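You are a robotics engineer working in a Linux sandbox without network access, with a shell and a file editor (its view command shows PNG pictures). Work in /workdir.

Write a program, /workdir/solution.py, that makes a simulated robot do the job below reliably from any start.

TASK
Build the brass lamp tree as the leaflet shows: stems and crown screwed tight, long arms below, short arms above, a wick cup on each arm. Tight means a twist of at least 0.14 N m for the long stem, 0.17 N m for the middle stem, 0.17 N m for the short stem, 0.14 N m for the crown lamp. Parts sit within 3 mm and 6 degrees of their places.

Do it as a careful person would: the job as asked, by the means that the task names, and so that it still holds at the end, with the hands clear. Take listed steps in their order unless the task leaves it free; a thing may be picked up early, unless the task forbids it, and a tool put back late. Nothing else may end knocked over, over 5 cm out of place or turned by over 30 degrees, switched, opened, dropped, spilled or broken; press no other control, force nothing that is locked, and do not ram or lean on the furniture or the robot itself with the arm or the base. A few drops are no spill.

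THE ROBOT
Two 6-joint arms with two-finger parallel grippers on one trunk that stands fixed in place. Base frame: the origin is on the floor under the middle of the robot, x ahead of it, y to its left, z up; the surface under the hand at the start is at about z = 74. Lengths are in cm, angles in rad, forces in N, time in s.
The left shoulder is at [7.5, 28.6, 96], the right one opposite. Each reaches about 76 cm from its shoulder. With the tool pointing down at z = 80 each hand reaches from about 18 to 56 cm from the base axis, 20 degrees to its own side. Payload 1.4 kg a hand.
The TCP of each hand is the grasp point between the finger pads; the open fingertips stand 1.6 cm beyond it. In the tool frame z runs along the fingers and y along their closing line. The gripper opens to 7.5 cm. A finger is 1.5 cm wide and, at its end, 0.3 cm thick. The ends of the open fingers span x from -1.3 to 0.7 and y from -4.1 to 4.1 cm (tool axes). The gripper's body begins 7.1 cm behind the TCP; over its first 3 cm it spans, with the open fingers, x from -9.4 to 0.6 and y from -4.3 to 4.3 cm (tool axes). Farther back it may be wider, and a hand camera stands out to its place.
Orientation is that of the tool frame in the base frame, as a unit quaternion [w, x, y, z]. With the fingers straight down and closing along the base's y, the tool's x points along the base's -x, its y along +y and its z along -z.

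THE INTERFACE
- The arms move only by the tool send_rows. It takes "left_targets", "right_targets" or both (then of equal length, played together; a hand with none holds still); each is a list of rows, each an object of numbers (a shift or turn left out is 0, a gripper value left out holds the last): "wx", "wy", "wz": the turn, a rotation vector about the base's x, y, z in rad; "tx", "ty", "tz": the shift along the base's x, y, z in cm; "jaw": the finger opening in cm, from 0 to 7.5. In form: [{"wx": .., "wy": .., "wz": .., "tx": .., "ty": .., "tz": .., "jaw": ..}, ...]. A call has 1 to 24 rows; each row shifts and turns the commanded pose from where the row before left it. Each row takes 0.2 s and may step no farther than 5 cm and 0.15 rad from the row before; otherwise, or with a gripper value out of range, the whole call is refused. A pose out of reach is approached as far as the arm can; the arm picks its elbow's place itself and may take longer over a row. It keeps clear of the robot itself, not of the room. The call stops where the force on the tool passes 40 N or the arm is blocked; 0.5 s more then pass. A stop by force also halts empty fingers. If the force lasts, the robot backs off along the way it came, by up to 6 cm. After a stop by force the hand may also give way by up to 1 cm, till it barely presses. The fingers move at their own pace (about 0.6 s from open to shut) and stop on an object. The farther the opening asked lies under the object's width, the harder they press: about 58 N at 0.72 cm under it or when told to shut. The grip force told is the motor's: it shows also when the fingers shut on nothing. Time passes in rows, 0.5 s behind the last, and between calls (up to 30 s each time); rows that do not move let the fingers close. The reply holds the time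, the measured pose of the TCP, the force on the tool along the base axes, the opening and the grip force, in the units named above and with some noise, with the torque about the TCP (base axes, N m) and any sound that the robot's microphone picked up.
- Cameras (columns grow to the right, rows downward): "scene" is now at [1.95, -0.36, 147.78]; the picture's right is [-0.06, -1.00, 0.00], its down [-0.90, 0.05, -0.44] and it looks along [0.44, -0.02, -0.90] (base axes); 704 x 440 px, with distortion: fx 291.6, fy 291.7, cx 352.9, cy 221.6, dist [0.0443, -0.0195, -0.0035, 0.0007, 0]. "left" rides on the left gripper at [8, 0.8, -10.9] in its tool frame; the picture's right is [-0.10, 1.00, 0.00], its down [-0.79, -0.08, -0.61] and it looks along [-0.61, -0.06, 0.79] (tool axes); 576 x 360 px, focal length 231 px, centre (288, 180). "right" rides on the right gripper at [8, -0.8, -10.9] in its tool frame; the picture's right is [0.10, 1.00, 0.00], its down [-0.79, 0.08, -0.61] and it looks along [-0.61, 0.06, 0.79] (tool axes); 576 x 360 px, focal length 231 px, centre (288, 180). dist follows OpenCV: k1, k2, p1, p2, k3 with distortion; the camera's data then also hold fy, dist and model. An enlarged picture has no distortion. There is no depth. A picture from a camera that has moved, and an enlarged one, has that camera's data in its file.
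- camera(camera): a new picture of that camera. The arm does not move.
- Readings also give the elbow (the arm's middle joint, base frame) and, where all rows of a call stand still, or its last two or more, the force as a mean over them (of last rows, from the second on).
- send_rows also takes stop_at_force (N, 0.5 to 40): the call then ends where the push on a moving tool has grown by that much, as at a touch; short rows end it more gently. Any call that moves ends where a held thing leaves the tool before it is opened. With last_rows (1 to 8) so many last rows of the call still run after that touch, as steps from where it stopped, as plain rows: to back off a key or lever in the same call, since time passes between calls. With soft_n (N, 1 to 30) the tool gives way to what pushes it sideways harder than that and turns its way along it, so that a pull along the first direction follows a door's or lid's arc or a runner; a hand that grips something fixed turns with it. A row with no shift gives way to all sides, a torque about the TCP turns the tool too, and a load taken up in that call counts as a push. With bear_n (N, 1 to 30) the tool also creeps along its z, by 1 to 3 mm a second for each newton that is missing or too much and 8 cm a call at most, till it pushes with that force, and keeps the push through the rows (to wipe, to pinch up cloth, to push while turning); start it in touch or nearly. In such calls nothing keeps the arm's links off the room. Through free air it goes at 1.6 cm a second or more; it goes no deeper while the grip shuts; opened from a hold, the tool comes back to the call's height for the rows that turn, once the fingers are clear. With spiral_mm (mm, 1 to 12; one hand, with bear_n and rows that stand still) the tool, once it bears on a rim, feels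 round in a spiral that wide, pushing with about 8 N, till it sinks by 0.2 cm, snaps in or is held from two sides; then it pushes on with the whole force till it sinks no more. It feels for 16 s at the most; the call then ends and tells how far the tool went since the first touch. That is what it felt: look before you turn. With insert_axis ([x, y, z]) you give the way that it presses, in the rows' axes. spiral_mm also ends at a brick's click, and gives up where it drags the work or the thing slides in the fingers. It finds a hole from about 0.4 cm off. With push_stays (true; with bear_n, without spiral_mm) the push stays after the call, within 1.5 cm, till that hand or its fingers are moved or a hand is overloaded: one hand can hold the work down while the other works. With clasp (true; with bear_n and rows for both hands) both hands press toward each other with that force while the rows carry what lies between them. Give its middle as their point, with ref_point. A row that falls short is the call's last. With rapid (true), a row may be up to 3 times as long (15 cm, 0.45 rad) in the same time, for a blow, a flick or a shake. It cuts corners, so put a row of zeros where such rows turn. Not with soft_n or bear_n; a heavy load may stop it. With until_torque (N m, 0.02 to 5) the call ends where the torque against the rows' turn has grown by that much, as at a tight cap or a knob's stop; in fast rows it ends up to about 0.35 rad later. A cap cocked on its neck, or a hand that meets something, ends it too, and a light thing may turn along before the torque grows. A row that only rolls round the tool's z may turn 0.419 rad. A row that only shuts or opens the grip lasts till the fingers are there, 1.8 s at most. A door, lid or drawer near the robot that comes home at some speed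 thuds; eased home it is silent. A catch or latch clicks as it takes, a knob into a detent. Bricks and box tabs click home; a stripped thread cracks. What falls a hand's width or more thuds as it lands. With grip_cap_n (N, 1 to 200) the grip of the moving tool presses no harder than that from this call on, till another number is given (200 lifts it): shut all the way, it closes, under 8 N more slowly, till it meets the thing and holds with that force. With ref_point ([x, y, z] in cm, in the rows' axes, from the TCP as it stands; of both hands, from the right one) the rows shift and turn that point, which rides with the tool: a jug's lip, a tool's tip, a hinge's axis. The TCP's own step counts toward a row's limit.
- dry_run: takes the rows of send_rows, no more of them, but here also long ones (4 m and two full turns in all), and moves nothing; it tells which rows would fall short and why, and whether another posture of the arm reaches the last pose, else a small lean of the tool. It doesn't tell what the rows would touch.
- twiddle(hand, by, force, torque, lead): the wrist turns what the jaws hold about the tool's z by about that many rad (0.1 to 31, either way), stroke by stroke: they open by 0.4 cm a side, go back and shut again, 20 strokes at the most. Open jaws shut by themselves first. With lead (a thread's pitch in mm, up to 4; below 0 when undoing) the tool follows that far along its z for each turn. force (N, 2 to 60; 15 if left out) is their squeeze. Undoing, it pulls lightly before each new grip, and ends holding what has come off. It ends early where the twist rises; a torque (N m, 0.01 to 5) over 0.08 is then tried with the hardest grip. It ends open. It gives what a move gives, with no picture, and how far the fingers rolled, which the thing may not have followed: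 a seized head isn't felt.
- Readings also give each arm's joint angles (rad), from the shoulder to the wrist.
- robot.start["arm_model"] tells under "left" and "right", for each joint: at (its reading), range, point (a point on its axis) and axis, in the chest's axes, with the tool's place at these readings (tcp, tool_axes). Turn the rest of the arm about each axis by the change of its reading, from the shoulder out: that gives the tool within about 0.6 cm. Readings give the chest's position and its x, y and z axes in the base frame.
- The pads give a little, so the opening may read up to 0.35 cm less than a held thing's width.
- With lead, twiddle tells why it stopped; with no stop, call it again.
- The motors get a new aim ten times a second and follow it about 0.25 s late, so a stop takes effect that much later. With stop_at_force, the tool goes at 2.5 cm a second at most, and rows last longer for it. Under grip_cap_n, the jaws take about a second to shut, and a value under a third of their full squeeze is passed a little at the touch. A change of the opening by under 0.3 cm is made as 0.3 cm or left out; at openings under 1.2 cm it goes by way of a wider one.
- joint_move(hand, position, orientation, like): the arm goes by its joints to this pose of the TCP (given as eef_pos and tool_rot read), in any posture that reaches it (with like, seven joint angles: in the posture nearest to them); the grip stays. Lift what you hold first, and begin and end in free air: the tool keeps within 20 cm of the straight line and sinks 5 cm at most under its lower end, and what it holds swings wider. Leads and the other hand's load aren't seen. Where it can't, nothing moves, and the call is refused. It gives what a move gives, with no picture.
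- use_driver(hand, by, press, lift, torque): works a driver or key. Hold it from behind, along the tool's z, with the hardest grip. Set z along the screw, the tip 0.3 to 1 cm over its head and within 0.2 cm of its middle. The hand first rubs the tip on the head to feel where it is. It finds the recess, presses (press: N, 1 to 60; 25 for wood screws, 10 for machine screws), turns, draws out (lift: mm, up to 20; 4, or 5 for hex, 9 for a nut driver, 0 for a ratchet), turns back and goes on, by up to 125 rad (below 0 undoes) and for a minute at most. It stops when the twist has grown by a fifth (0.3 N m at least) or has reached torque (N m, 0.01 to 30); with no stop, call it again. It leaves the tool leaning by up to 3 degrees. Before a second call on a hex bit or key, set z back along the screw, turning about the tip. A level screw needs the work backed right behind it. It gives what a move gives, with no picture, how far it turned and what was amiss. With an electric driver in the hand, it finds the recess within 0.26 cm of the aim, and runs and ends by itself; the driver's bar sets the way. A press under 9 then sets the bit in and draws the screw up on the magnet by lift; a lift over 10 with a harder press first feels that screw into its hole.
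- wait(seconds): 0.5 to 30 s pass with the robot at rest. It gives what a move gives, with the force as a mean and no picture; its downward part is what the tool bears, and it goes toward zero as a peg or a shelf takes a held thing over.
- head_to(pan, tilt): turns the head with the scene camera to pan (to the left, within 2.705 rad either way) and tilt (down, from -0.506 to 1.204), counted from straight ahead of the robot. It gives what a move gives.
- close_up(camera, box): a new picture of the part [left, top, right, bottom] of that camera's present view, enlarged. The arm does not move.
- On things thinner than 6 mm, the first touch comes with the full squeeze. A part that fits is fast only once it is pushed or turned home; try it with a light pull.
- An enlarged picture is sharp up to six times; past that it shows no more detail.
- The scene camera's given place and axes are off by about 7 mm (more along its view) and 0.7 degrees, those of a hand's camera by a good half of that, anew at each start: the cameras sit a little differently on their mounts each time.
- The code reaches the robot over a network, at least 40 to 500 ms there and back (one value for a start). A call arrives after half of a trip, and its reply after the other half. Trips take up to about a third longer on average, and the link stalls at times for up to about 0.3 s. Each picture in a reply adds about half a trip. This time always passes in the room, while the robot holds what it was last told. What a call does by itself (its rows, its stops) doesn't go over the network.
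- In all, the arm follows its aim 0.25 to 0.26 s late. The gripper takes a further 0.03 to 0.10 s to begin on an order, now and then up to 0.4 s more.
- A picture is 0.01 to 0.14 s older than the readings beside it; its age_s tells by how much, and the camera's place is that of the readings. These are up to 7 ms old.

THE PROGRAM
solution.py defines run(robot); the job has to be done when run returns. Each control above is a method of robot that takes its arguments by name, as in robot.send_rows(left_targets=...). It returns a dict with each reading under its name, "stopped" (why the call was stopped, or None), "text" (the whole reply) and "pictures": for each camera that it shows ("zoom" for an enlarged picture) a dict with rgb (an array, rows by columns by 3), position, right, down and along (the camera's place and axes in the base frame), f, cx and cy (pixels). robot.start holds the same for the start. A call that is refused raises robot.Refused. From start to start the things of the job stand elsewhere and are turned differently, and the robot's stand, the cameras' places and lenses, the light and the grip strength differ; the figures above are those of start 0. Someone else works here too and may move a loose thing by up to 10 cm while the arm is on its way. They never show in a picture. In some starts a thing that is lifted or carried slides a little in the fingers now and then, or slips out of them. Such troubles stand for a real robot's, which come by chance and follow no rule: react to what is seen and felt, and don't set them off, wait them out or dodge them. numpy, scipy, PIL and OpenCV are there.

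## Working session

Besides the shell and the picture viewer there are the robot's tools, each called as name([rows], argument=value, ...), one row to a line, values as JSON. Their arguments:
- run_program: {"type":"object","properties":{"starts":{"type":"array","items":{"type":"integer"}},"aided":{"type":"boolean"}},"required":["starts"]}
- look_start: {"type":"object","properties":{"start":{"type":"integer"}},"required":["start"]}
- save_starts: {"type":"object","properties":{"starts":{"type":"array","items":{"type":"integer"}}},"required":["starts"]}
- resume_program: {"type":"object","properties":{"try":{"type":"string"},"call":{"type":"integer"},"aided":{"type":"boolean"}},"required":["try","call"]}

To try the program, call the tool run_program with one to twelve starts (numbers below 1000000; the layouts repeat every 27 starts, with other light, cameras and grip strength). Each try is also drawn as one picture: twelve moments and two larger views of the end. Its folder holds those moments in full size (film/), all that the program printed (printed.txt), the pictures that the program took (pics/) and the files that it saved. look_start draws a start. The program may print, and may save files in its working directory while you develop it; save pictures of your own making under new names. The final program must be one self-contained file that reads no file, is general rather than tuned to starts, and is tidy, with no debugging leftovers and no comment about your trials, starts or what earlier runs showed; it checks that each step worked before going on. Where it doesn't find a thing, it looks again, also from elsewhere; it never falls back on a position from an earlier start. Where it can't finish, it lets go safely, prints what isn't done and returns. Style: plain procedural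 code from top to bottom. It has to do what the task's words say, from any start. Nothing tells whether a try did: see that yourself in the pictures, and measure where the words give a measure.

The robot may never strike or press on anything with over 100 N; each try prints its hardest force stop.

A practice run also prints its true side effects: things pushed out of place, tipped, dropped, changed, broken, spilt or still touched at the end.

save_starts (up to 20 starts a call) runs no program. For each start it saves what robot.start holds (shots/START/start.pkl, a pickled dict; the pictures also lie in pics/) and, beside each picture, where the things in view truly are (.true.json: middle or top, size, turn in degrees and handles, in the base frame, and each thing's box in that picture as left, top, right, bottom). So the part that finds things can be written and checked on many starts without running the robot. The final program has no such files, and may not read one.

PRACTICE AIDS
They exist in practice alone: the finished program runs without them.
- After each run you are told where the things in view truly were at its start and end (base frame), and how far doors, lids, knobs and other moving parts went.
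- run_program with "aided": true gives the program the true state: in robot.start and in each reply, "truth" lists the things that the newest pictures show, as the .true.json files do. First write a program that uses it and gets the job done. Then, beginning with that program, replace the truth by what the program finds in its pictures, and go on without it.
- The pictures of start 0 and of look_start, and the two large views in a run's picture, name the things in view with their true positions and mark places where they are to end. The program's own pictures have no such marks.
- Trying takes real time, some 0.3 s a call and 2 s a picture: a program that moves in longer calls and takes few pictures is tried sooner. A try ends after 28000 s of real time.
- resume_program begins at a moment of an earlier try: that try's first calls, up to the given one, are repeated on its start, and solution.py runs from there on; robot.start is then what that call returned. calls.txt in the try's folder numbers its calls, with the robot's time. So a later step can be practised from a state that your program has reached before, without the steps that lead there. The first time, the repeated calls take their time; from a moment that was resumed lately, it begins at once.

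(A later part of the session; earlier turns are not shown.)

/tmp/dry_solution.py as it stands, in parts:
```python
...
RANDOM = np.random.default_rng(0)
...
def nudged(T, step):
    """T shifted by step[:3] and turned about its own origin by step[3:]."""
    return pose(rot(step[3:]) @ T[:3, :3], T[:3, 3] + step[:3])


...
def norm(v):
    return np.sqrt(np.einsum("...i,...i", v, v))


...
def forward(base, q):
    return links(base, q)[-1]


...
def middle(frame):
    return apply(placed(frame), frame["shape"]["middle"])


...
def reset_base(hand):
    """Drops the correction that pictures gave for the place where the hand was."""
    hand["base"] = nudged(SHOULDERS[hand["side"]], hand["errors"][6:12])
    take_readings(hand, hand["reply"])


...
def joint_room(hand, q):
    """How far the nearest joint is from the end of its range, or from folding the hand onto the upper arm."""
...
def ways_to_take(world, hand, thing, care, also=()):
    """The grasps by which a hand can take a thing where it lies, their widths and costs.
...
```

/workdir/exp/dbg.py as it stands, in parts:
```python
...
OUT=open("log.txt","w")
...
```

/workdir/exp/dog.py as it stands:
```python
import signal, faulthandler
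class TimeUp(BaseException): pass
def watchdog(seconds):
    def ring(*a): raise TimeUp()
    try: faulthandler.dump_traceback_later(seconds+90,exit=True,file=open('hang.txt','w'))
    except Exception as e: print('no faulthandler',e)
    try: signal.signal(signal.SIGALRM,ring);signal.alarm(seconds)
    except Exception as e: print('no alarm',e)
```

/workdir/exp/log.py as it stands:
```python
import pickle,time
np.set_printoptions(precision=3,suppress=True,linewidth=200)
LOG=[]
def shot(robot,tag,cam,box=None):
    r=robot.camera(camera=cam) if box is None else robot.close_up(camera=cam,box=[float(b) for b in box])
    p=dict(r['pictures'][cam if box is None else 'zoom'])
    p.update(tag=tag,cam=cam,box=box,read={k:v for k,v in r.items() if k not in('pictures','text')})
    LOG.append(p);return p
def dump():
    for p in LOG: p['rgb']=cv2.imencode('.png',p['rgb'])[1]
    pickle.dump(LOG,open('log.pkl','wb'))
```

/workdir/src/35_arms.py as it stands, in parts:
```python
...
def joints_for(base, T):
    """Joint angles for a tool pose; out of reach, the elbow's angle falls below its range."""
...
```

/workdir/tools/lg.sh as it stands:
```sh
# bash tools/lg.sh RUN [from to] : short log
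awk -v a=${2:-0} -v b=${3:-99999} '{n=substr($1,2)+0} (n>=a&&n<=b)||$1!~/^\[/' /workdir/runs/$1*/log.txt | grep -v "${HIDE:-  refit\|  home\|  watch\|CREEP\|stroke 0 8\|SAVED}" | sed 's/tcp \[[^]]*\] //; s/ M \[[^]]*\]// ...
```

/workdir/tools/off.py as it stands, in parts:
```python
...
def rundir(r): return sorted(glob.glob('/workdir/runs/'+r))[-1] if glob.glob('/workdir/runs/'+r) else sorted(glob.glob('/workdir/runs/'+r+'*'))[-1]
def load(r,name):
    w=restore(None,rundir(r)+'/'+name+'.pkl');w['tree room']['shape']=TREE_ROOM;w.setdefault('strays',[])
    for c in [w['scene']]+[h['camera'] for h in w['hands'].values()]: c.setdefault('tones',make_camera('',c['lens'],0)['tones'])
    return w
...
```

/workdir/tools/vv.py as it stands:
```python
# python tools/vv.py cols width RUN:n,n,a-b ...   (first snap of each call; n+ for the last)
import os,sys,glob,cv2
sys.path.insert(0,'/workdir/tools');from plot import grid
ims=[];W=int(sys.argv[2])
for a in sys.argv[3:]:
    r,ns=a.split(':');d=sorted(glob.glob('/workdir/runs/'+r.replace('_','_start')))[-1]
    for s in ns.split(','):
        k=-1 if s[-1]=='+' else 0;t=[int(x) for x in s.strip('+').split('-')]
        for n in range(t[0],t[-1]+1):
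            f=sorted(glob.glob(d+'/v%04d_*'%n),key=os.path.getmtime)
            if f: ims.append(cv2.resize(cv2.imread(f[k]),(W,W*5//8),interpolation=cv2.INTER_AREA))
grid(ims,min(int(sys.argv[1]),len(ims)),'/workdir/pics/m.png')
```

run_program(starts=[115,1087,1114,1141,1093,1094], aided=true)

```text
start 115: the program ran to its end; ended at 1075 s after 717 calls; force stops 0; side effects: none; picture: runs/041_start115/film.png
truly, at the start (base frame, cm): lamp foot middle [57.5, -5.0, 76.4], turned -90.0 degrees; four-slot hub middle [42.8, 11.2, 74.9], turned 171.0 degrees; long lamp arm middle [46.2, -6.9, 75.4], turned -88.0 degrees; wick cup middle [44.6, -30.6, 75.4], turned -112.0 degrees; long lamp arm middle [71.5, -45.5, 75.4], turned 145.0 degrees; wick cup middle [37.6, -8.7, 75.4], turned -29.0 degrees; long lamp arm middle [70.2, -9.9, 75.4], turned 142.0 degrees; wick cup middle [49.3, -23.3, 75.4], turned -102.0 degrees; long lamp arm middle [58.1, -35.5, 75.9], turned -61.0 degrees; wick cup middle [52.0, -55.8, 75.4], turned 134.0 degrees; three-slot hub middle [55.5, 23.1, 74.9], turned 23.0 degrees; short lamp arm middle [69.6, -31.1, 75.2], turned 83.0 degrees; wick cup middle [35.2, -24.5, 75.4], turned 66.0 degrees; short lamp arm middle [35.2, -39.8, 75.2], turned 99.0 degrees; wick cup middle [37.1, -2.1, 75.4], turned -89.0 degrees; short lamp arm middle [56.2, -46.6, 74.5], turned -14.0 degrees
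truly, at the end (base frame, cm): lamp foot middle [38.4, -25.9, 76.4], turned -126.0 degrees; four-slot hub middle [38.5, -25.9, 85.1], turned 101.0 degrees; long lamp arm middle [46.2, -6.9, 75.4], turned -88.0 degrees; wick cup middle [39.7, -53.4, 75.4], turned 54.0 degrees; long lamp arm middle [64.3, -51.6, 74.5], turned 141.0 degrees; wick cup middle [37.6, -8.7, 75.4], turned -29.0 degrees; long lamp arm middle [70.2, -9.9, 75.4], turned 142.0 degrees; wick cup middle [47.4, -41.3, 75.4], turned -31.0 degrees; long lamp arm middle [57.3, -35.8, 75.9], turned -72.0 degrees; three-slot hub middle [38.4, -25.9, 92.3], turned -72.0 degrees; short lamp arm middle [46.2, -52.6, 75.2], turned 90.0 degrees; wick cup middle [40.8, -47.5, 75.4], turned -2.0 degrees; short lamp arm middle [35.2, -39.8, 75.2], turned 99.0 degrees; wick cup middle [37.1, -2.1, 75.4], turned -89.0 degrees; short lamp arm middle [56.2, -46.6, 74.5], turned -14.0 degrees; wick cup middle [40.7, -40.2, 75.4], turned -30.0 degrees
Trouble: the long arm had to be swept into reach
Trouble: the long arm had to be swept into reach
Trouble: the right arm was stopped: stopped in row 4 (right hand): the held thing left the tool; the commanded pose is now the measured one
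Trouble: the short stem is not where it was
TimeUp()

start 1087: the program ran to its end; ended at 1022 s after 684 calls; force stops 0; side effects: wj lamp short is still touched; picture: runs/041_start1087/film.png
truly, at the start (base frame, cm): lamp foot middle [57.5, -5.0, 76.4], turned -90.0 degrees; four-slot hub middle [42.8, 11.2, 74.9], turned 171.0 degrees; long lamp arm middle [46.2, -6.9, 75.4], turned -88.0 degrees; wick cup middle [44.6, -30.6, 75.4], turned -112.0 degrees; long lamp arm middle [71.5, -45.5, 75.4], turned 145.0 degrees; wick cup middle [37.6, -8.7, 75.4], turned -29.0 degrees; long lamp arm middle [70.2, -9.9, 75.4], turned 142.0 degrees; wick cup middle [49.3, -23.3, 75.4], turned -102.0 degrees; long lamp arm middle [58.1, -35.5, 75.9], turned -61.0 degrees; wick cup middle [52.0, -55.8, 75.4], turned 134.0 degrees; three-slot hub middle [55.5, 23.1, 74.9], turned 23.0 degrees; short lamp arm middle [69.6, -31.1, 75.2], turned 83.0 degrees; wick cup middle [35.2, -24.5, 75.4], turned 66.0 degrees; short lamp arm middle [35.2, -39.8, 75.2], turned 99.0 degrees; wick cup middle [37.1, -2.1, 75.4], turned -89.0 degrees; short lamp arm middle [56.2, -46.6, 74.5], turned -14.0 degrees
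truly, at the end (base frame, cm): lamp foot middle [38.9, -23.3, 76.4], turned 33.0 degrees; four-slot hub middle [38.9, -23.3, 85.1], turned -76.0 degrees; long lamp arm middle [46.2, -6.9, 75.4], turned -88.0 degrees; wick cup middle [41.3, -48.2, 75.4], turned -80.0 degrees; long lamp arm middle [42.3, 1.3, 75.4], turned -82.0 degrees; wick cup middle [37.6, -8.7, 75.4], turned -29.0 degrees; long lamp arm middle [47.2, -53.2, 75.4], turned 39.0 degrees; wick cup middle [47.5, -46.5, 75.4], turned 5.0 degrees; long lamp arm middle [58.1, -35.5, 75.9], turned -61.0 degrees; wick cup middle [52.0, -55.8, 75.4], turned 134.0 degrees; three-slot hub middle [38.9, -23.3, 92.3], turned -9.0 degrees; short lamp arm middle [52.8, -33.7, 75.2], turned 74.0 degrees; wick cup middle [47.0, -39.5, 75.4], turned 9.0 degrees; short lamp arm middle [35.2, -39.8, 75.2], turned 99.0 degrees; wick cup middle [37.1, -2.1, 75.4], turned -89.0 degrees; short lamp arm middle [56.2, -46.6, 74.5], turned -14.0 degrees
Trouble: the cup is not where it was
TimeUp()

start 1114: the program ran to its end; ended at 1079 s after 587 calls; force stops 0; side effects: wj lamp short is still touched; picture: runs/041_start1114/film.png
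truly, at the start (base frame, cm): lamp foot middle [57.5, -5.0, 76.4], turned -90.0 degrees; four-slot hub middle [42.8, 11.2, 74.9], turned 171.0 degrees; long lamp arm middle [46.2, -6.9, 75.4], turned -88.0 degrees; wick cup middle [44.6, -30.6, 75.4], turned -112.0 degrees; wick cup middle [37.6, -8.7, 75.4], turned -29.0 degrees; long lamp arm middle [70.2, -9.9, 75.4], turned 142.0 degrees; wick cup middle [49.3, -23.3, 75.4], turned -102.0 degrees; long lamp arm middle [58.1, -35.5, 75.9], turned -61.0 degrees; wick cup middle [52.0, -55.8, 75.4], turned 134.0 degrees; three-slot hub middle [55.5, 23.1, 74.9], turned 23.0 degrees; short lamp arm middle [69.6, -31.1, 75.2], turned 83.0 degrees; wick cup middle [35.2, -24.5, 75.4], turned 66.0 degrees; short lamp arm middle [35.2, -39.8, 75.2], turned 99.0 degrees; wick cup middle [37.1, -2.1, 75.4], turned -89.0 degrees; short lamp arm middle [56.2, -46.6, 74.5], turned -14.0 degrees; wick cup middle [40.7, -40.2, 75.4], turned -30.0 degrees
truly, at the end (base frame, cm): lamp foot middle [38.7, -26.5, 76.4], turned 40.0 degrees; four-slot hub middle [38.7, -26.6, 85.1], turned -79.0 degrees; long lamp arm middle [46.2, -6.9, 75.4], turned -88.0 degrees; wick cup middle [46.4, -44.9, 75.4], turned 17.0 degrees; long lamp arm middle [47.4, -51.7, 75.4], turned -147.0 degrees; wick cup middle [37.6, -8.7, 75.4], turned -29.0 degrees; long lamp arm middle [70.2, -9.9, 75.4], turned 142.0 degrees; wick cup middle [50.9, -40.7, 75.4], turned -90.0 degrees; long lamp arm middle [58.1, -35.5, 75.9], turned -61.0 degrees; wick cup middle [52.0, -55.8, 75.4], turned 134.0 degrees; three-slot hub middle [38.7, -26.6, 92.3], turned 109.0 degrees; short lamp arm middle [41.1, 2.2, 75.2], turned 136.0 degrees; wick cup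 middle [38.9, -49.8, 75.4], turned 123.0 degrees; short lamp arm middle [35.2, -39.8, 75.2], turned 99.0 degrees; wick cup middle [37.1, -2.1, 75.4], turned -89.0 degrees; short lamp arm middle [56.2, -46.6, 74.5], turned -14.0 degrees
TimeUp()

start 1141: the program ran to its end; ended at 1063 s after 742 calls; force stops 0; side effects: wj lamp cup4 on the floor; picture: runs/041_start1141/film.png
truly, at the start (base frame, cm): lamp foot middle [57.5, -5.0, 76.4], turned -90.0 degrees; four-slot hub middle [42.8, 11.2, 74.9], turned 171.0 degrees; long lamp arm middle [46.2, -6.9, 75.4], turned -88.0 degrees; wick cup middle [44.6, -30.6, 75.4], turned -112.0 degrees; wick cup middle [37.6, -8.7, 75.4], turned -29.0 degrees; long lamp arm middle [70.2, -9.9, 75.4], turned 142.0 degrees; wick cup middle [49.3, -23.3, 75.4], turned -102.0 degrees; long lamp arm middle [58.1, -35.5, 75.9], turned -61.0 degrees; wick cup middle [52.0, -55.8, 75.4], turned 134.0 degrees; three-slot hub middle [55.5, 23.1, 74.9], turned 23.0 degrees; short lamp arm middle [69.6, -31.1, 75.2], turned 83.0 degrees; wick cup middle [35.2, -24.5, 75.4], turned 66.0 degrees; short lamp arm middle [35.2, -39.8, 75.2], turned 99.0 degrees; wick cup middle [37.1, -2.1, 75.4], turned -89.0 degrees; short lamp arm middle [56.2, -46.6, 74.5], turned -14.0 degrees; wick cup middle [40.7, -40.2, 75.4], turned -30.0 degrees
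truly, at the end (base frame, cm): lamp foot middle [38.0, -22.7, 76.4], turned -172.0 degrees; four-slot hub middle [38.0, -22.7, 85.1], turned 109.0 degrees; long lamp arm middle [46.2, -6.9, 75.4], turned -88.0 degrees; wick cup middle [40.5, -46.6, 75.4], turned -34.0 degrees; long lamp arm middle [71.5, -45.5, 75.4], turned 145.0 degrees; wick cup middle [37.6, -8.7, 75.4], turned -29.0 degrees; long lamp arm middle [38.9, 4.6, 75.4], turned 142.0 degrees; wick cup middle [40.6, -53.1, 75.4], turned 2.0 degrees; long lamp arm middle [58.1, -35.5, 75.9], turned -61.0 degrees; wick cup middle [52.0, -55.8, 75.4], turned 134.0 degrees; three-slot hub middle [55.5, 23.1, 74.9], turned 23.0 degrees; short lamp arm middle [46.3, -41.0, 75.2], turned 58.0 degrees; wick cup middle [28.0, -25.3, 1.4], turned -138.0 degrees; short lamp arm middle [35.2, -39.8, 75.2], turned 99.0 degrees; wick cup middle [37.1, -2.1, 75.4], turned -89.0 degrees; short lamp arm middle [56.2, -46.6, 74.5], turned -14.0 degrees
Trouble: the right arm was stopped: stopped in row 6 (right hand): the held thing left the tool; the commanded pose is now the measured one
Trouble: the left arm was stopped: stopped in row 9 (left hand): the held thing left the tool; the commanded pose is now the measured one
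Trouble: the right arm was stopped: stopped in row 8 (right hand): the held thing left the tool; the commanded pose is now the measured one
TimeUp()

start 1093: the program ran to its end; ended at 1039 s after 624 calls; force stops 0; side effects: wj lamp short is still touched; picture: runs/041_start1093/film.png
truly, at the start (base frame, cm): lamp foot middle [48.7, 3.7, 76.4], turned 157.0 degrees; four-slot hub middle [33.9, 4.7, 74.9], turned 24.0 degrees; long lamp arm middle [67.5, 7.2, 75.4], turned 108.0 degrees; wick cup middle [42.9, -8.1, 75.4], turned -4.0 degrees; long lamp arm middle [65.1, -22.3, 75.4], turned 48.0 degrees; wick cup middle [79.0, -34.3, 75.4], turned -178.0 degrees; long lamp arm middle [61.2, -46.3, 75.4], turned -91.0 degrees; wick cup middle [35.8, -4.1, 75.4], turned -91.0 degrees; long lamp arm middle [33.0, -12.1, 75.4], turned -99.0 degrees; wick cup middle [41.1, -38.6, 75.4], turned -115.0 degrees; three-slot hub middle [65.6, 17.9, 74.9], turned -93.0 degrees; short lamp arm middle [52.0, -45.8, 75.2], turned -108.0 degrees; wick cup middle [68.6, -11.6, 75.4], turned -149.0 degrees; short lamp arm middle [55.2, -27.5, 75.4], turned -33.0 degrees; wick cup middle [45.2, -28.9, 75.4], turned 111.0 degrees; short lamp arm middle [38.9, -26.8, 75.2], turned -93.0 degrees
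truly, at the end (base frame, cm): lamp foot middle [34.2, -41.3, 76.4], turned 90.0 degrees; four-slot hub middle [34.2, -41.3, 85.1], turned 157.0 degrees; long lamp arm middle [67.5, 7.2, 75.4], turned 108.0 degrees; wick cup middle [42.9, -8.1, 75.4], turned -4.0 degrees; long lamp arm middle [65.1, -22.3, 75.4], turned 48.0 degrees; wick cup middle [48.1, -51.8, 75.4], turned 178.0 degrees; long lamp arm middle [48.9, -11.1, 75.4], turned -104.0 degrees; wick cup middle [35.8, -4.1, 75.4], turned -91.0 degrees; long lamp arm middle [33.0, -12.1, 75.4], turned -99.0 degrees; wick cup middle [49.4, -24.8, 75.4], turned 105.0 degrees; three-slot hub middle [34.2, -41.3, 92.3], turned -46.0 degrees; short lamp arm middle [52.0, -45.8, 75.2], turned -108.0 degrees; wick cup middle [68.6, -11.6, 75.4], turned -149.0 degrees; short lamp arm middle [55.2, -27.5, 75.4], turned -33.0 degrees; wick cup middle [45.2, -28.9, 75.4], turned 111.0 degrees; short lamp arm middle [38.9, -26.8, 75.2], turned -93.0 degrees
Trouble: the cup had to be swept into reach
TimeUp()

start 1094: the program ran to its end; ended at 1032 s after 608 calls; force stops 0; side effects: wj lamp short is still touched; picture: runs/041_start1094/film.png
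truly, at the start (base frame, cm): lamp foot middle [50.6, 3.4, 76.4], turned 80.0 degrees; four-slot hub middle [37.9, 21.8, 74.9], turned -106.0 degrees; long lamp arm middle [54.5, -10.5, 76.2], turned 152.0 degrees; wick cup middle [38.4, 14.1, 75.4], turned 37.0 degrees; long lamp arm middle [63.7, 1.6, 75.4], turned -128.0 degrees; wick cup middle [38.5, -11.9, 75.4], turned -110.0 degrees; long lamp arm middle [63.6, -6.4, 75.4], turned -29.0 degrees; wick cup middle [41.2, -33.8, 75.4], turned -157.0 degrees; long lamp arm middle [36.6, -22.3, 75.4], turned 85.0 degrees; wick cup middle [77.6, -30.4, 75.4], turned -145.0 degrees; three-slot hub middle [47.2, 30.5, 74.9], turned 4.0 degrees; short lamp arm middle [65.0, -20.8, 75.2], turned -51.0 degrees; wick cup middle [51.5, 17.2, 75.4], turned -128.0 degrees; short lamp arm middle [48.5, -38.5, 75.2], turned -56.0 degrees; wick cup middle [48.3, -30.9, 75.4], turned 102.0 degrees; short lamp arm middle [57.0, -32.8, 76.0], turned -132.0 degrees
truly, at the end (base frame, cm): lamp foot middle [34.7, -45.9, 76.4], turned -127.0 degrees; four-slot hub middle [34.8, -45.9, 85.1], turned 152.0 degrees; long lamp arm middle [54.5, -10.5, 76.2], turned 152.0 degrees; wick cup middle [38.4, 14.1, 75.4], turned 37.0 degrees; long lamp arm middle [63.7, 1.6, 75.4], turned -128.0 degrees; wick cup middle [38.5, -11.9, 75.4], turned -110.0 degrees; long lamp arm middle [63.6, -6.4, 75.4], turned -29.0 degrees; wick cup middle [41.2, -33.8, 75.4], turned -157.0 degrees; long lamp arm middle [36.6, -22.3, 75.4], turned 85.0 degrees; wick cup middle [35.2, -4.6, 75.4], turned -55.0 degrees; three-slot hub middle [34.7, -45.9, 92.3], turned 9.0 degrees; short lamp arm middle [65.0, -20.8, 75.2], turned -51.0 degrees;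 wick cup middle [51.5, 17.2, 75.4], turned -128.0 degrees; short lamp arm middle [48.5, -38.5, 75.2], turned -56.0 degrees; wick cup middle [48.3, -30.9, 75.4], turned 102.0 degrees; short lamp arm middle [57.0, -32.8, 76.0], turned -132.0 degrees
Trouble: the cup had to be swept into reach
TimeUp()
```

```bash
cd /workdir; grep 'PICK\|SET DOWN\|TROUBLE\|SOUND\|SITE\|SURVEY\|NOPATH\|SWEEP\|INSERT' runs/041_start1141/log.txt | sed 's/np.float64//g; s/array//g; s/  */ /g' | cut -c1-200; echo; grep 'PICK\|SET DOWN\|TROUBLE\|SOUND\|SITE\|NOPATH\|SWEEP\|INSERT' runs/041_start115/log.txt | sed 's/np.float64//g; s/array//g; s/  */ /g' | cut -c1-160; grep -h 'PICK the long arm' runs/041_start1087/log.txt runs/041_start1114/log.txt; grep -n 'moves' exp/*.py | head
```

```text
[57 80s] SITE right [ 38. -23.3] D 32.6 crowd 3.7 cost 9.7
[57 80s] PICK the cup right [ 34.6 -25. 75.5] up 1.00 w 3.90 lean 4 cost 1.01 elbow 2.25
[70 98s] SET DOWN [ 38.6 -48.7 74. ] up 1.00
[72 102s] SOUND heard: thud, thud
[72 102s] TROUBLE the right arm was stopped: stopped in row 6 (right hand): the held thing left the tool; the commanded pose is now the measured one
[93 111s] SURVEY ['cup'] [] []
[104 131s] PICK the cup right [ 43.9 -31.2 75.5] up 1.00 w 3.90 lean 5 cost 1.01 elbow 1.46
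[116 149s] SET DOWN [ 39.5 -47.4 74. ] up 1.00
[125 162s] PICK the cup right [ 48.7 -24. 75.5] up 1.00 w 3.90 lean 6 cost 1.07 elbow 1.55
[142 185s] SET DOWN [ 39.4 -53.8 74. ] up 1.00
[151 198s] PICK the short arm right [ 69. -32.1 75. ] up 0.96 w 0.59 lean 46 cost 7.49 elbow 0.99
[170 228s] SET DOWN [ 43.7 -43.8 75.7] up 0.97
[179 240s] PICK the long arm right [ 69.8 -10.9 75.4] up 0.99 w 1.50 lean 49 cost 5.26 elbow 0.99
[193 257s] SET DOWN [41.8 1.2 75.8] up 0.99
[202 271s] PICK the foot right [57.1 -5.8 76.4] up 1.00 w 2.58 lean 28 cost 0.22 elbow 1.13
[217 291s] SET DOWN [ 38. -23.3 74. ] up 1.00
[227 308s] PICK the long stem left [64. 4.7 75.4] up -0.11 w 2.78 lean 44 cost 3.84 elbow 1.24
[241 329s] TROUBLE the left arm was stopped: stopped in row 9 (left hand): the held thing left the tool; the commanded pose is now the measured one
[292 374s] SURVEY ['long stem', 'cup'] [('long stem', ([64., 6., 75.]), (0.85))] []
[312 404s] PICK the long stem left [64.3 5.7 75.2] up -0.11 w 2.78 lean 41 cost 4.53 elbow 1.16
[324 420s] SET DOWN [54. -4.9 75.7] up -0.10
[335 437s] PICK the long stem right [55.8 -9.5 75.3] up -0.11 w 2.78 lean 39 cost 0.59 elbow 1.01
[354 469s] INSERT long stem lean 60
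[423 611s] PICK the four-slot hub right [42.7 10.5 74.9] up 1.00 w 5.40 lean 20 cost 0.13 elbow 1.03
[438 643s] TROUBLE the right arm was stopped: stopped in row 8 (right hand): the held thing left the tool; the commanded pose is now the measured one
[488 687s] SURVEY ['four-slot hub', 'cup'] [('four-slot hub', ([42., 10., 75.]), (0.95))] []
[508 722s] PICK the four-slot hub right [42.6 10.3 74.6] up 1.00 w 5.40 lean 29 cost 0.30 elbow 1.15
[524 746s] INSERT four-slot hub lean 29
[547 774s] PICK the middle stem right [49. 4.7 75.2] up -0.07 w 2.36 lean 24 cost 1.09 elbow 1.01
[565 800s] INSERT middle stem lean 89

[54 77s] SITE right [ 38.6 -26.6] D 31.9 crowd 3.8 cost 9.8
[54 77s] PICK the cup right [ 35.4 -25.1 75.5] up 1.00 w 3.90 lean 6 cost 1.02 elbow 2.22
[68 97s] SET DOWN [ 41.2 -48. 74. ] up 1.00
[77 110s] PICK the cup right [ 44.8 -31. 75.5] up 1.00 w 3.90 lean 4 cost 1.13 elbow 1.84
[88 124s] SET DOWN [ 39.9 -53.9 74. ] up 1.00
[98 140s] PICK the cup right [ 49.4 -23.7 75.5] up 1.00 w 3.90 lean 3 cost 1.15 elbow 1.39
[111 156s] SET DOWN [ 47.6 -41.8 74. ] up 1.00
[120 169s] PICK the short arm right [ 69.9 -31.3 75.1] up 0.96 w 1.50 lean 39 cost 6.98 elbow 0.69
[137 192s] SET DOWN [ 46.7 -55.6 75.7] up 0.97
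[138 192s] NOPATH 1
[146 205s] SWEEP long arm [ 71.8 -45.5 75.5] [-5.8 -5.5 0. ] lean 45
[146 205s] NOPATH 1
[162 243s] TROUBLE the long arm had to be swept into reach
[193 277s] SWEEP long arm [ 70.7 -47.3 74.6] [-7.5 -2.8 0. ] lean 48
[195 288s] NOPATH 1
[211 317s] TROUBLE the long arm had to be swept into reach
[235 339s] PICK the long arm right [ 64.2 -50. 74.6] up 0.01 w 1.40 lean 29 cost 14.25 elbow 0.60
[238 346s] NOPATH 1
[255 372s] TROUBLE the right arm was stopped: stopped in row 4 (right hand): the held thing left the tool; the commanded pose is now the measured one
[260 379s] NOPATH 1
[281 398s] PICK the foot right [57.3 -5.3 76.4] up 1.00 w 2.58 lean 36 cost 0.19 elbow 1.00
[298 426s] SET DOWN [ 38.6 -26.6 74. ] up 1.00
[308 442s] PICK the long stem left [64. 5.4 75.3] up -0.11 w 2.78 lean 45 cost 4.04 elbow 1.26
[324 463s] SET DOWN [54.3 -0.9 75.7] up -0.10
[333 476s] PICK the long stem right [52.8 -5.3 75.3] up -0.11 w 2.78 lean 38 cost 0.33 elbow 1.28
[349 499s] INSERT long stem lean 58
[435 652s] PICK the four-slot hub right [42.5 10.7 74.9] up 1.00 w 5.40 lean 34 cost 0.11 elbow 1.17
[451 682s] INSERT four-slot hub lean 34
[484 717s] PICK the middle stem left [49. 5.1 75.1] up -0.04 w 2.16 lean 42 cost 1.78 elbow 1.77
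[496 732s] SET DOWN [44.6 5.5 74. ] up 1.00
[507 749s] PICK the middle stem right [44.8 5.2 78.1] up 1.00 w 2.36 lean 25 cost 0.06 elbow 1.15
[524 773s] INSERT middle stem lean 24
[605 923s] PICK the three-slot hub left [55. 22.8 74.9] up 1.00 w 5.00 lean 10 cost 1.32 elbow 1.24
[618 944s] SET DOWN [39. 7.1 74. ] up 1.00
[628 959s] PICK the three-slot hub right [39.1 7.3 74.9] up 1.00 w 5.00 lean 2 cost 0.04 elbow 1.10
[643 982s] INSERT three-slot hub lean 2
[666 1008s] PICK the short stem right [ 52.9 -14.8 75. ] up 0.03 w 2.16 lean 14 cost 0.42 elbow 1.03
[669 1016s] NOPATH 1
[672 1022s] TROUBLE the short stem is not where it was
[675 1025s] NOPATH 1
[170 209s] PICK the long arm right [ 69.5 -10.2  75.5] up 0.99 w 1.50 lean 45 cost 5.01 elbow 1.00
[194 240s] PICK the long arm right [ 70.9 -45.7  75.6] up 0.99 w 0.50 lean 47 cost 5.33 elbow 0.62
[141 224s] PICK the long arm right [ 71.2 -45.7  75.5] up 0.99 w 0.50 lean 47 cost 4.69 elbow 0.69
exp/dbg.py:51:    pickle.dump(MOVES,open('moves.pkl','wb'))
```

```bash
cd /workdir && sed -n 20,56p exp/dbg.py | cut -c1-220; cat > /tmp/a.py <<'E'
exec(open('/workdir/tools/off.py').read())
r='041_start1141';w=load(r,'t72');h=w['hands']['right']
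print(w['table'].round(1).tolist(),file=OUT);print(h['T'].round(2),h['reply']['text'][:600],file=OUT)
for m in pickle.load(open(rundir(r)+'/moves.pkl','rb')):
    if 68<=m['n']<=73: print({k:(np.round(v,2) if not isinstance(v,str) else v) for k,v in m.items()},forward(h['base'],m['q'])[:3,3].round(1),file=OUT)
print(sorted(os.listdir(rundir(r)+'/pics'))[40:60],file=OUT)
E
python /tmp/a.py; ls runs/041_start1141 | grep '^k[67]' | tr '\n' ' '; python tools/vv.py 3 600 041_1141:70,71,93
```

```text
def say(*a): print('[%d %.0fs]'%(STATE['n'],STATE['clock']),*a,flush=True,file=OUT)
def overlay(view,frames,others=(),text=''):
    im=view['rgb'][...,::-1].copy()
    for f in frames:
        e=visible_edges(view,f,others)
        if len(e[0]):
            for p in edge_geometry(view,f,e)[1]: cv2.circle(im,tuple(np.round(p*16).astype(int)),14,(0,0,255),-1,cv2.LINE_AA,4)
    cv2.putText(im,text,(3,18),0,.6,(255,255,255),2);return im
def snap(view,frames=(),others=(),text=''):
    name='v%04d_%d.jpg'%(view.get('n',STATE['n']),len(SHOTS)%10);SHOTS.append(name);cv2.imwrite(name,overlay(view,frames,others,'%d %s'%(view.get('n',STATE['n']),text)))
_make_view=make_view
def make_view(p,c): return dict(_make_view(p,c),n=STATE['n'])
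_refit=refit
def refit(view,frames,free,*a,**k):
    T0=free['T'].copy();s=_refit(view,frames,free,*a,**k);d=difference(free['T'],T0)
    what=free.get('kind') or free.get('side') or 'cam '+free.get('name','')
    say('  refit',what,'%.2f'%s,(d[:3]*10).round(1),(d[3:]*1e3).round(0))
    if sys._getframe(1).f_code.co_name!='watch': snap(view,frames,a[2],'%s %.2f'%(what,s))
    return s
_home_in=home_in
def home_in(hand,goal,point=(0,0,0),*a,**k):
    n=STATE['n'];d0=difference(goal@shift(*point),hand['T']@shift(*point));r=_home_in(hand,goal,point,*a,**k);d=difference(goal@shift(*point),hand['T']@shift(*point))
    say('  home',STATE['n']-n,(d0[:3]*10).round(1),'->',(d[:3]*10).round(1),(d[3:]*1e3).round(0));return r
def brief(hand):
    r,h=hand['reply'],hand['side'];return 'tcp %s jaw %.2f F %s M %s'%(hand['T'][:3,3].round(2),hand['jaw'],r[h+'_contact_force'],r[h+'_wrist_torque'])
_run=run
def run(robot):
    watchdog(LIMIT)
    try: trial(Spy(robot))
    except BaseException as e: traceback.print_exc(file=OUT);print(repr(e)[:100])
    import resource;say('cpu %.0f'%time.process_time(),'mem',resource.getrusage(resource.RUSAGE_SELF).ru_maxrss//1024)
    pickle.dump(MOVES,open('moves.pkl','wb'))
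MOVES=[];_follow=follow
def follow(hand,path,pace=1.0,free=True,**k):
    q0=hand['q'];r=_follow(hand,path,pace,free,**k)
    MOVES.append(dict(side=hand['side'],q0=q0,prev=([q0]+list(path))[-2],goal=path[-1],q=hand['q'],lag=joints_for(SHOULDERS[hand['side']],hand['aim'])+hand['offset']-hand['q'],pace=pace,free=free and not r,held=hand['hel
def truths(robot,cam,names,box=None):
[[31.200000762939453, -69.80000305175781], [31.100000381469727, -69.5], [30.600000381469727, -65.5], [30.700000762939453, -53.0], [31.299999237060547, -1.0], [31.700000762939453, 29.899999618530273], [31.899999618530273, 45.29999923706055], [32.099998474121094, 57.400001525878906], [32.20000076293945, 57.70000076293945], [32.900001525878906, 59.0], [33.70000076293945, 59.29999923706055], [34.29999923706055, 59.29999923706055], [88.80000305175781, 59.20000076293945], [87.80000305175781, -71.69999694824219], [32.0, -70.19999694824219]]
[[ -0.66   0.75   0.02  38.18]
 [  0.75   0.66   0.03 -34.13]
 [  0.01   0.04  -1.    82.7 ]
 [  0.     0.     0.     1.  ]] clock: 101.6
left_eef_pos: [7.54, 59.73, 105.01]
left_tool_rot: [0.108, -0.648, 0.745, 0.116]
left_contact_force: [-0.4, -0.2, 0.4]
left_wrist_torque: [-0.01, 0.01, 0.02]
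left_gripper_width: 7.49
left_grip_force: 0.1
left_joint angles: [-1.503, 0.003, 0.0, 1.534, 1.285, 1.581, -0.073]
left_elbow: [6.11, 32.09, 122.41]
right_eef_pos: [39.07, -33.78, 82.75]
right_tool_rot: [0.02, 0.415, 0.909, 0.019]
right_contact_force: [-0.2, 0.4, 0.6]
right_wrist_torque: [0.01, 0.02, -0.01]
right_gripper_width: 0.0
right_grip_force: 41.0
right_joint angles: [-0.208, 0.463, 0.0, 1.881, 0.752, 1.543, 0.649]
rig
k60.pkl k602.pkl k612.pkl k62.pkl k623.pkl k627.pkl k631.pkl k642.pkl k646.pkl k657.pkl k668.pkl k673.pkl k685.pkl k69.pkl k690.pkl k696.pkl k739.pkl Traceback (most recent call last):
  File "/tmp/a.py", line 5, in <module>
    if 68<=m['n']<=73: print({k:(np.round(v,2) if not isinstance(v,str) else v) for k,v in m.items()},forward(h['base'],m['q'])[:3,3].round(1),file=OUT)
                                 ~~~~~~~~^^^^^
    return _wrapfunc(a, 'round', decimals=decimals, out=out)
    return _wrapit(obj, method, *args, **kwds)
    result = getattr(arr, method)(*args, **kwds)
numpy._core._exceptions._UFuncOutputCastingError: Cannot cast ufunc 'multiply' output from dtype('float64') to dtype('bool') with casting rule 'same_kind'
python3.13: can't open file '/workdir/tools/vv.py': [Errno 2] No such file or directory
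```

View /workdir/pics/m.png

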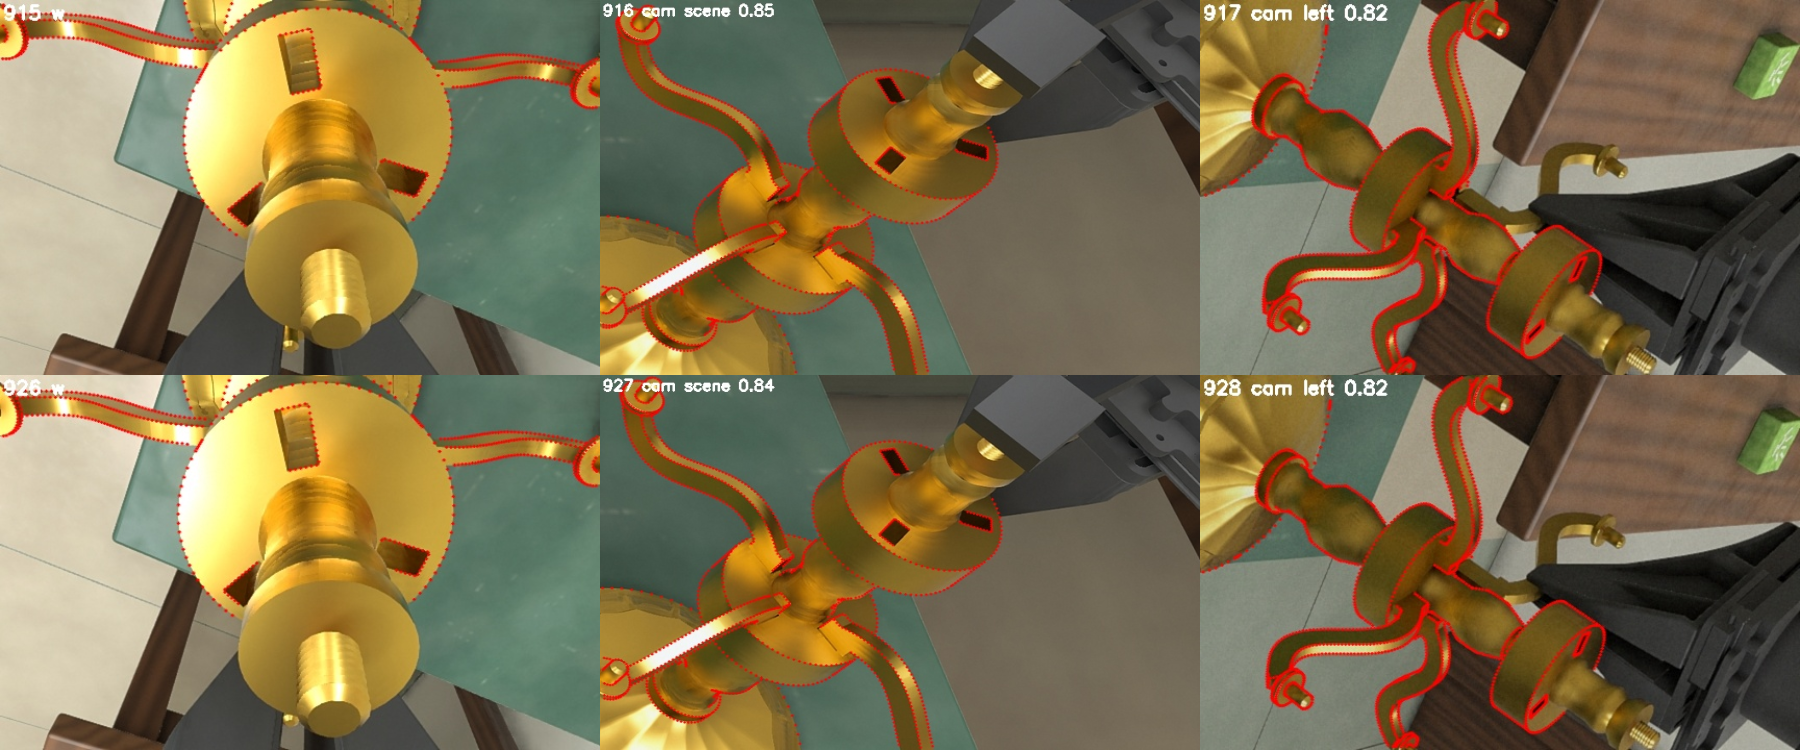

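```bash
cd /workdir && ls tools exp | tr '\n' ' '; sed -n 1,42p src/35_arms.py; cat > /tmp/a.py <<'E'
exec(open('/workdir/tools/off.py').read())
def say(*a): pass
for r,n in (('041_start115',150),('041_start1087',197),('041_start1114',144)):
  ks=sorted(int(os.path.basename(f)[1:-4]) for f in glob.glob(rundir(r)+'/k*.pkl'));k='k%d'%max(x for x in ks if x<n-4)
  w=load(r,k);t=min(w['loose'],key=lambda t:norm(middle(t)-[71.5,-45.5,75.4]));h=w['hands']['right'];reset_base(h)
  for tr in (0,2,5):
    t['troubles']=tr
    g,wd,c=ways_to_take(w,h,t,0);print(r,k,tr,t['kind'],middle(t).round(2),len(g),file=OUT)
    for i in np.argsort(c)[:3]:
        T=t['T']@g[i];q=joints_for(h['base'],T)
        rooms=[joint_room(h,joints_for(h['base'],nudged(t['T'],RANDOM.normal(0,(.3,.3,.15,.03,.03,.04)))@g[i])) for _ in range(100)]
        print('   c %.1f w %.2f'%(c[i],wd[i]),q.round(2),'room %.2f'%joint_room(h,q),'fails',100-np.sum(np.array(rooms)>0),file=OUT)
E
python /tmp/a.py
```

```text
exp: dbg.py dog.py e1.py e10.py e2.py e3.py e4.py e5.py e6.py e7.py e8.py e9.py kin.py log.py r.py s.py  tools: cache.py data.py det.py detall.sh dev.py dry.py dry_more.py dryall.sh ed.py fitshapes.py fitshapes_head.py kinerr.py kinfit.py lagfit.py layouts.py lg.sh mock.py mv.py names.py off.py plot.py shapefit.py truths.py v.py wire.py # ---------------------------------------------------------------- the robot's arms
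# Joints: base turn, shoulder, elbow, wrist pitch, wrist yaw, roll.

LOWEST = np.array([-2.5, -1.536, 0.30, -1.536, -1.536, -2.059])
HIGHEST = np.array([2.5, 2.06, 3.054, 1.536, 1.536, 2.059])
UPPER_ARM, FOREARM, FOREARM_BEND, WRIST = 26.4, 25.224, 0.2402, 7.4
WRIST_TO_TCP = np.array([4.4, 0, 16.63])
JOINT_AXES = np.array([(0, 0, 1), (0, 1, 0), (0, 1, 0), (0, 1, 0), (-1, 0, 0), (0, 0, 1)], float)
SHOULDERS = {side: shift(6, 30 * sign, 96) for side, sign in SIDE.items()}
WIDE_OPEN = 7.5


def links(base, q):
    """The frames of the six joints and of the tool."""
    q = np.asarray(q, float)
    frames = [base @ turn(2, q[..., 0])]
    for step in (shift(2, 0, 0) @ turn(1, q[..., 1]), shift(0, 0, UPPER_ARM) @ turn(1, q[..., 2] - FOREARM_BEND),
                 shift(0, 0, FOREARM) @ turn(1, q[..., 3] + FOREARM_BEND), shift(0, 0, WRIST) @ turn(0, -q[..., 4]),
                 turn(2, q[..., 5]), shift(*WRIST_TO_TCP)):
        frames.append(frames[-1] @ step)
    return frames


def forward(base, q):
    return links(base, q)[-1]


def joints_for(base, T):
    """Joint angles for a tool pose; out of reach, the elbow's angle falls below its range."""
    T = inverse(base) @ T
    wrist = T[..., :3, 3] - T[..., :3, :3] @ WRIST_TO_TCP
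    azimuth = np.arctan2(wrist[..., 1], wrist[..., 0])
    R = turn(2, -azimuth) @ T
    pitch = np.arctan2(R[..., 0, 2], R[..., 2, 2]) % (2 * np.pi)
    out, up = norm(wrist[..., :2]) - 2 - WRIST * np.sin(pitch), wrist[..., 2] - WRIST * np.cos(pitch)
    cosine = (out ** 2 + up ** 2 - UPPER_ARM ** 2 - FOREARM ** 2) / (2 * UPPER_ARM * FOREARM)
    bend = np.arccos(np.clip(cosine, -1, 1)) - np.maximum(cosine - 1, 0)
    shoulder = np.arctan2(out, up) - np.arctan2(FOREARM * np.sin(bend), UPPER_ARM + FOREARM * np.cos(bend))
    return np.stack([azimuth, shoulder, bend + FOREARM_BEND, pitch - shoulder - bend - FOREARM_BEND,
                     np.arcsin(np.clip(R[..., 1, 2], -1, 1)), np.arctan2(R[..., 1, 0], R[..., 1, 1])], -1)


041_start115 k145 0 long arm [ 71.79 -45.53  75.49] 16
   c 3.6 w 0.50 [-0.17  1.37  0.65  0.37 -0.31  0.31] room 0.34 fails 7
   c 3.6 w 0.50 [-0.17  1.37  0.65  0.37 -0.31  0.31] room 0.34 fails 9
   c 3.6 w 0.50 [-0.17  1.37  0.65  0.37 -0.31  0.31] room 0.34 fails 7
041_start115 k145 2 long arm [ 71.79 -45.53  75.49] 15
   c 3.8 w 0.50 [-0.17  1.37  0.65  0.37 -0.31  0.31] room 0.34 fails 11
   c 4.2 w 0.50 [-0.17  1.37  0.65  0.37 -0.31  0.31] room 0.34 fails 10
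   c 4.9 w 0.50 [-0.17  1.37  0.65  0.37 -0.31  0.31] room 0.34 fails 7
041_start115 k145 5 long arm [ 71.79 -45.53  75.49] 15
   c 4.0 w 0.50 [-0.17  1.37  0.65  0.37 -0.31  0.31] room 0.34 fails 11
   c 4.5 w 0.50 [-0.17  1.37  0.65  0.37 -0.31  0.31] room 0.34 fails 11
   c 6.5 w 0.50 [-0.17  1.37  0.65  0.37 -0.31  0.31] room 0.34 fails 5
041_start1087 k188 0 long arm [ 70.9  -45.73  75.56] 12
   c 3.4 w 0.50 [-0.17  1.37  0.66  0.37 -0.32  0.31] room 0.35 fails 8
   c 3.4 w 0.50 [-0.17  1.37  0.66  0.37 -0.32  0.31] room 0.35 fails 11
   c 3.4 w 0.50 [-0.17  1.37  0.66  0.37 -0.32  0.31] room 0.35 fails 14
041_start1087 k188 2 long arm [ 70.9  -45.73  75.56] 17
   c 3.5 w 0.50 [-0.17  1.37  0.66  0.37 -0.32  0.31] room 0.35 fails 13
   c 4.8 w 0.50 [-0.17  1.37  0.66  0.37 -0.32  0.31] room 0.35 fails 7
   c 6.1 w 1.50 [-0.21  1.3   0.7   0.54  0.05 -0.19] room 0.39 fails 8
041_start1087 k188 5 long arm [ 70.9  -45.73  75.56] 13
   c 5.9 w 0.50 [-0.17  1.37  0.66  0.37 -0.32  0.31] room 0.35 fails 7
   c 6.8 w 1.50 [-0.21  1.3   0.7   0.54  0.05 -0.19] room 0.39 fails 3
   c 7.3 w 0.50 [-0.17  1.43  0.5   0.49 -0.31  0.31] room 0.19 fails 30
041_start1114 k135 0 long arm [ 71.18 -45.65  75.53] 13
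   c 3.5 w 0.50 [-0.17  1.36  0.67  0.35 -0.31  0.31] room 0.36 fails 10
   c 3.5 w 0.50 [-0.17  1.36  0.67  0.35 -0.31  0.31] room 0.36 fails 6
   c 3.5 w 0.50 [-0.17  1.36  0.67  0.35 -0.31  0.31] room 0.36 fails 12
041_start1114 k135 2 long arm [ 71.18 -45.65  75.53] 17
   c 3.7 w 0.50 [-0.17  1.36  0.67  0.35 -0.31  0.31] room 0.36 fails 12
   c 3.7 w 0.50 [-0.17  1.36  0.67  0.35 -0.31  0.31] room 0.36 fails 5
   c 3.8 w 0.50 [-0.17  1.36  0.67  0.35 -0.31  0.31] room 0.36 fails 6
041_start1114 k135 5 long arm [ 71.18 -45.65  75.53] 15
   c 3.6 w 0.50 [-0.17  1.36  0.67  0.35 -0.31  0.31] room 0.36 fails 4
   c 4.8 w 0.50 [-0.17  1.36  0.67  0.35 -0.31  0.31] room 0.36 fails 8
   c 5.2 w 0.50 [-0.17  1.36  0.67  0.35 -0.31  0.31] room 0.36 fails 4
```

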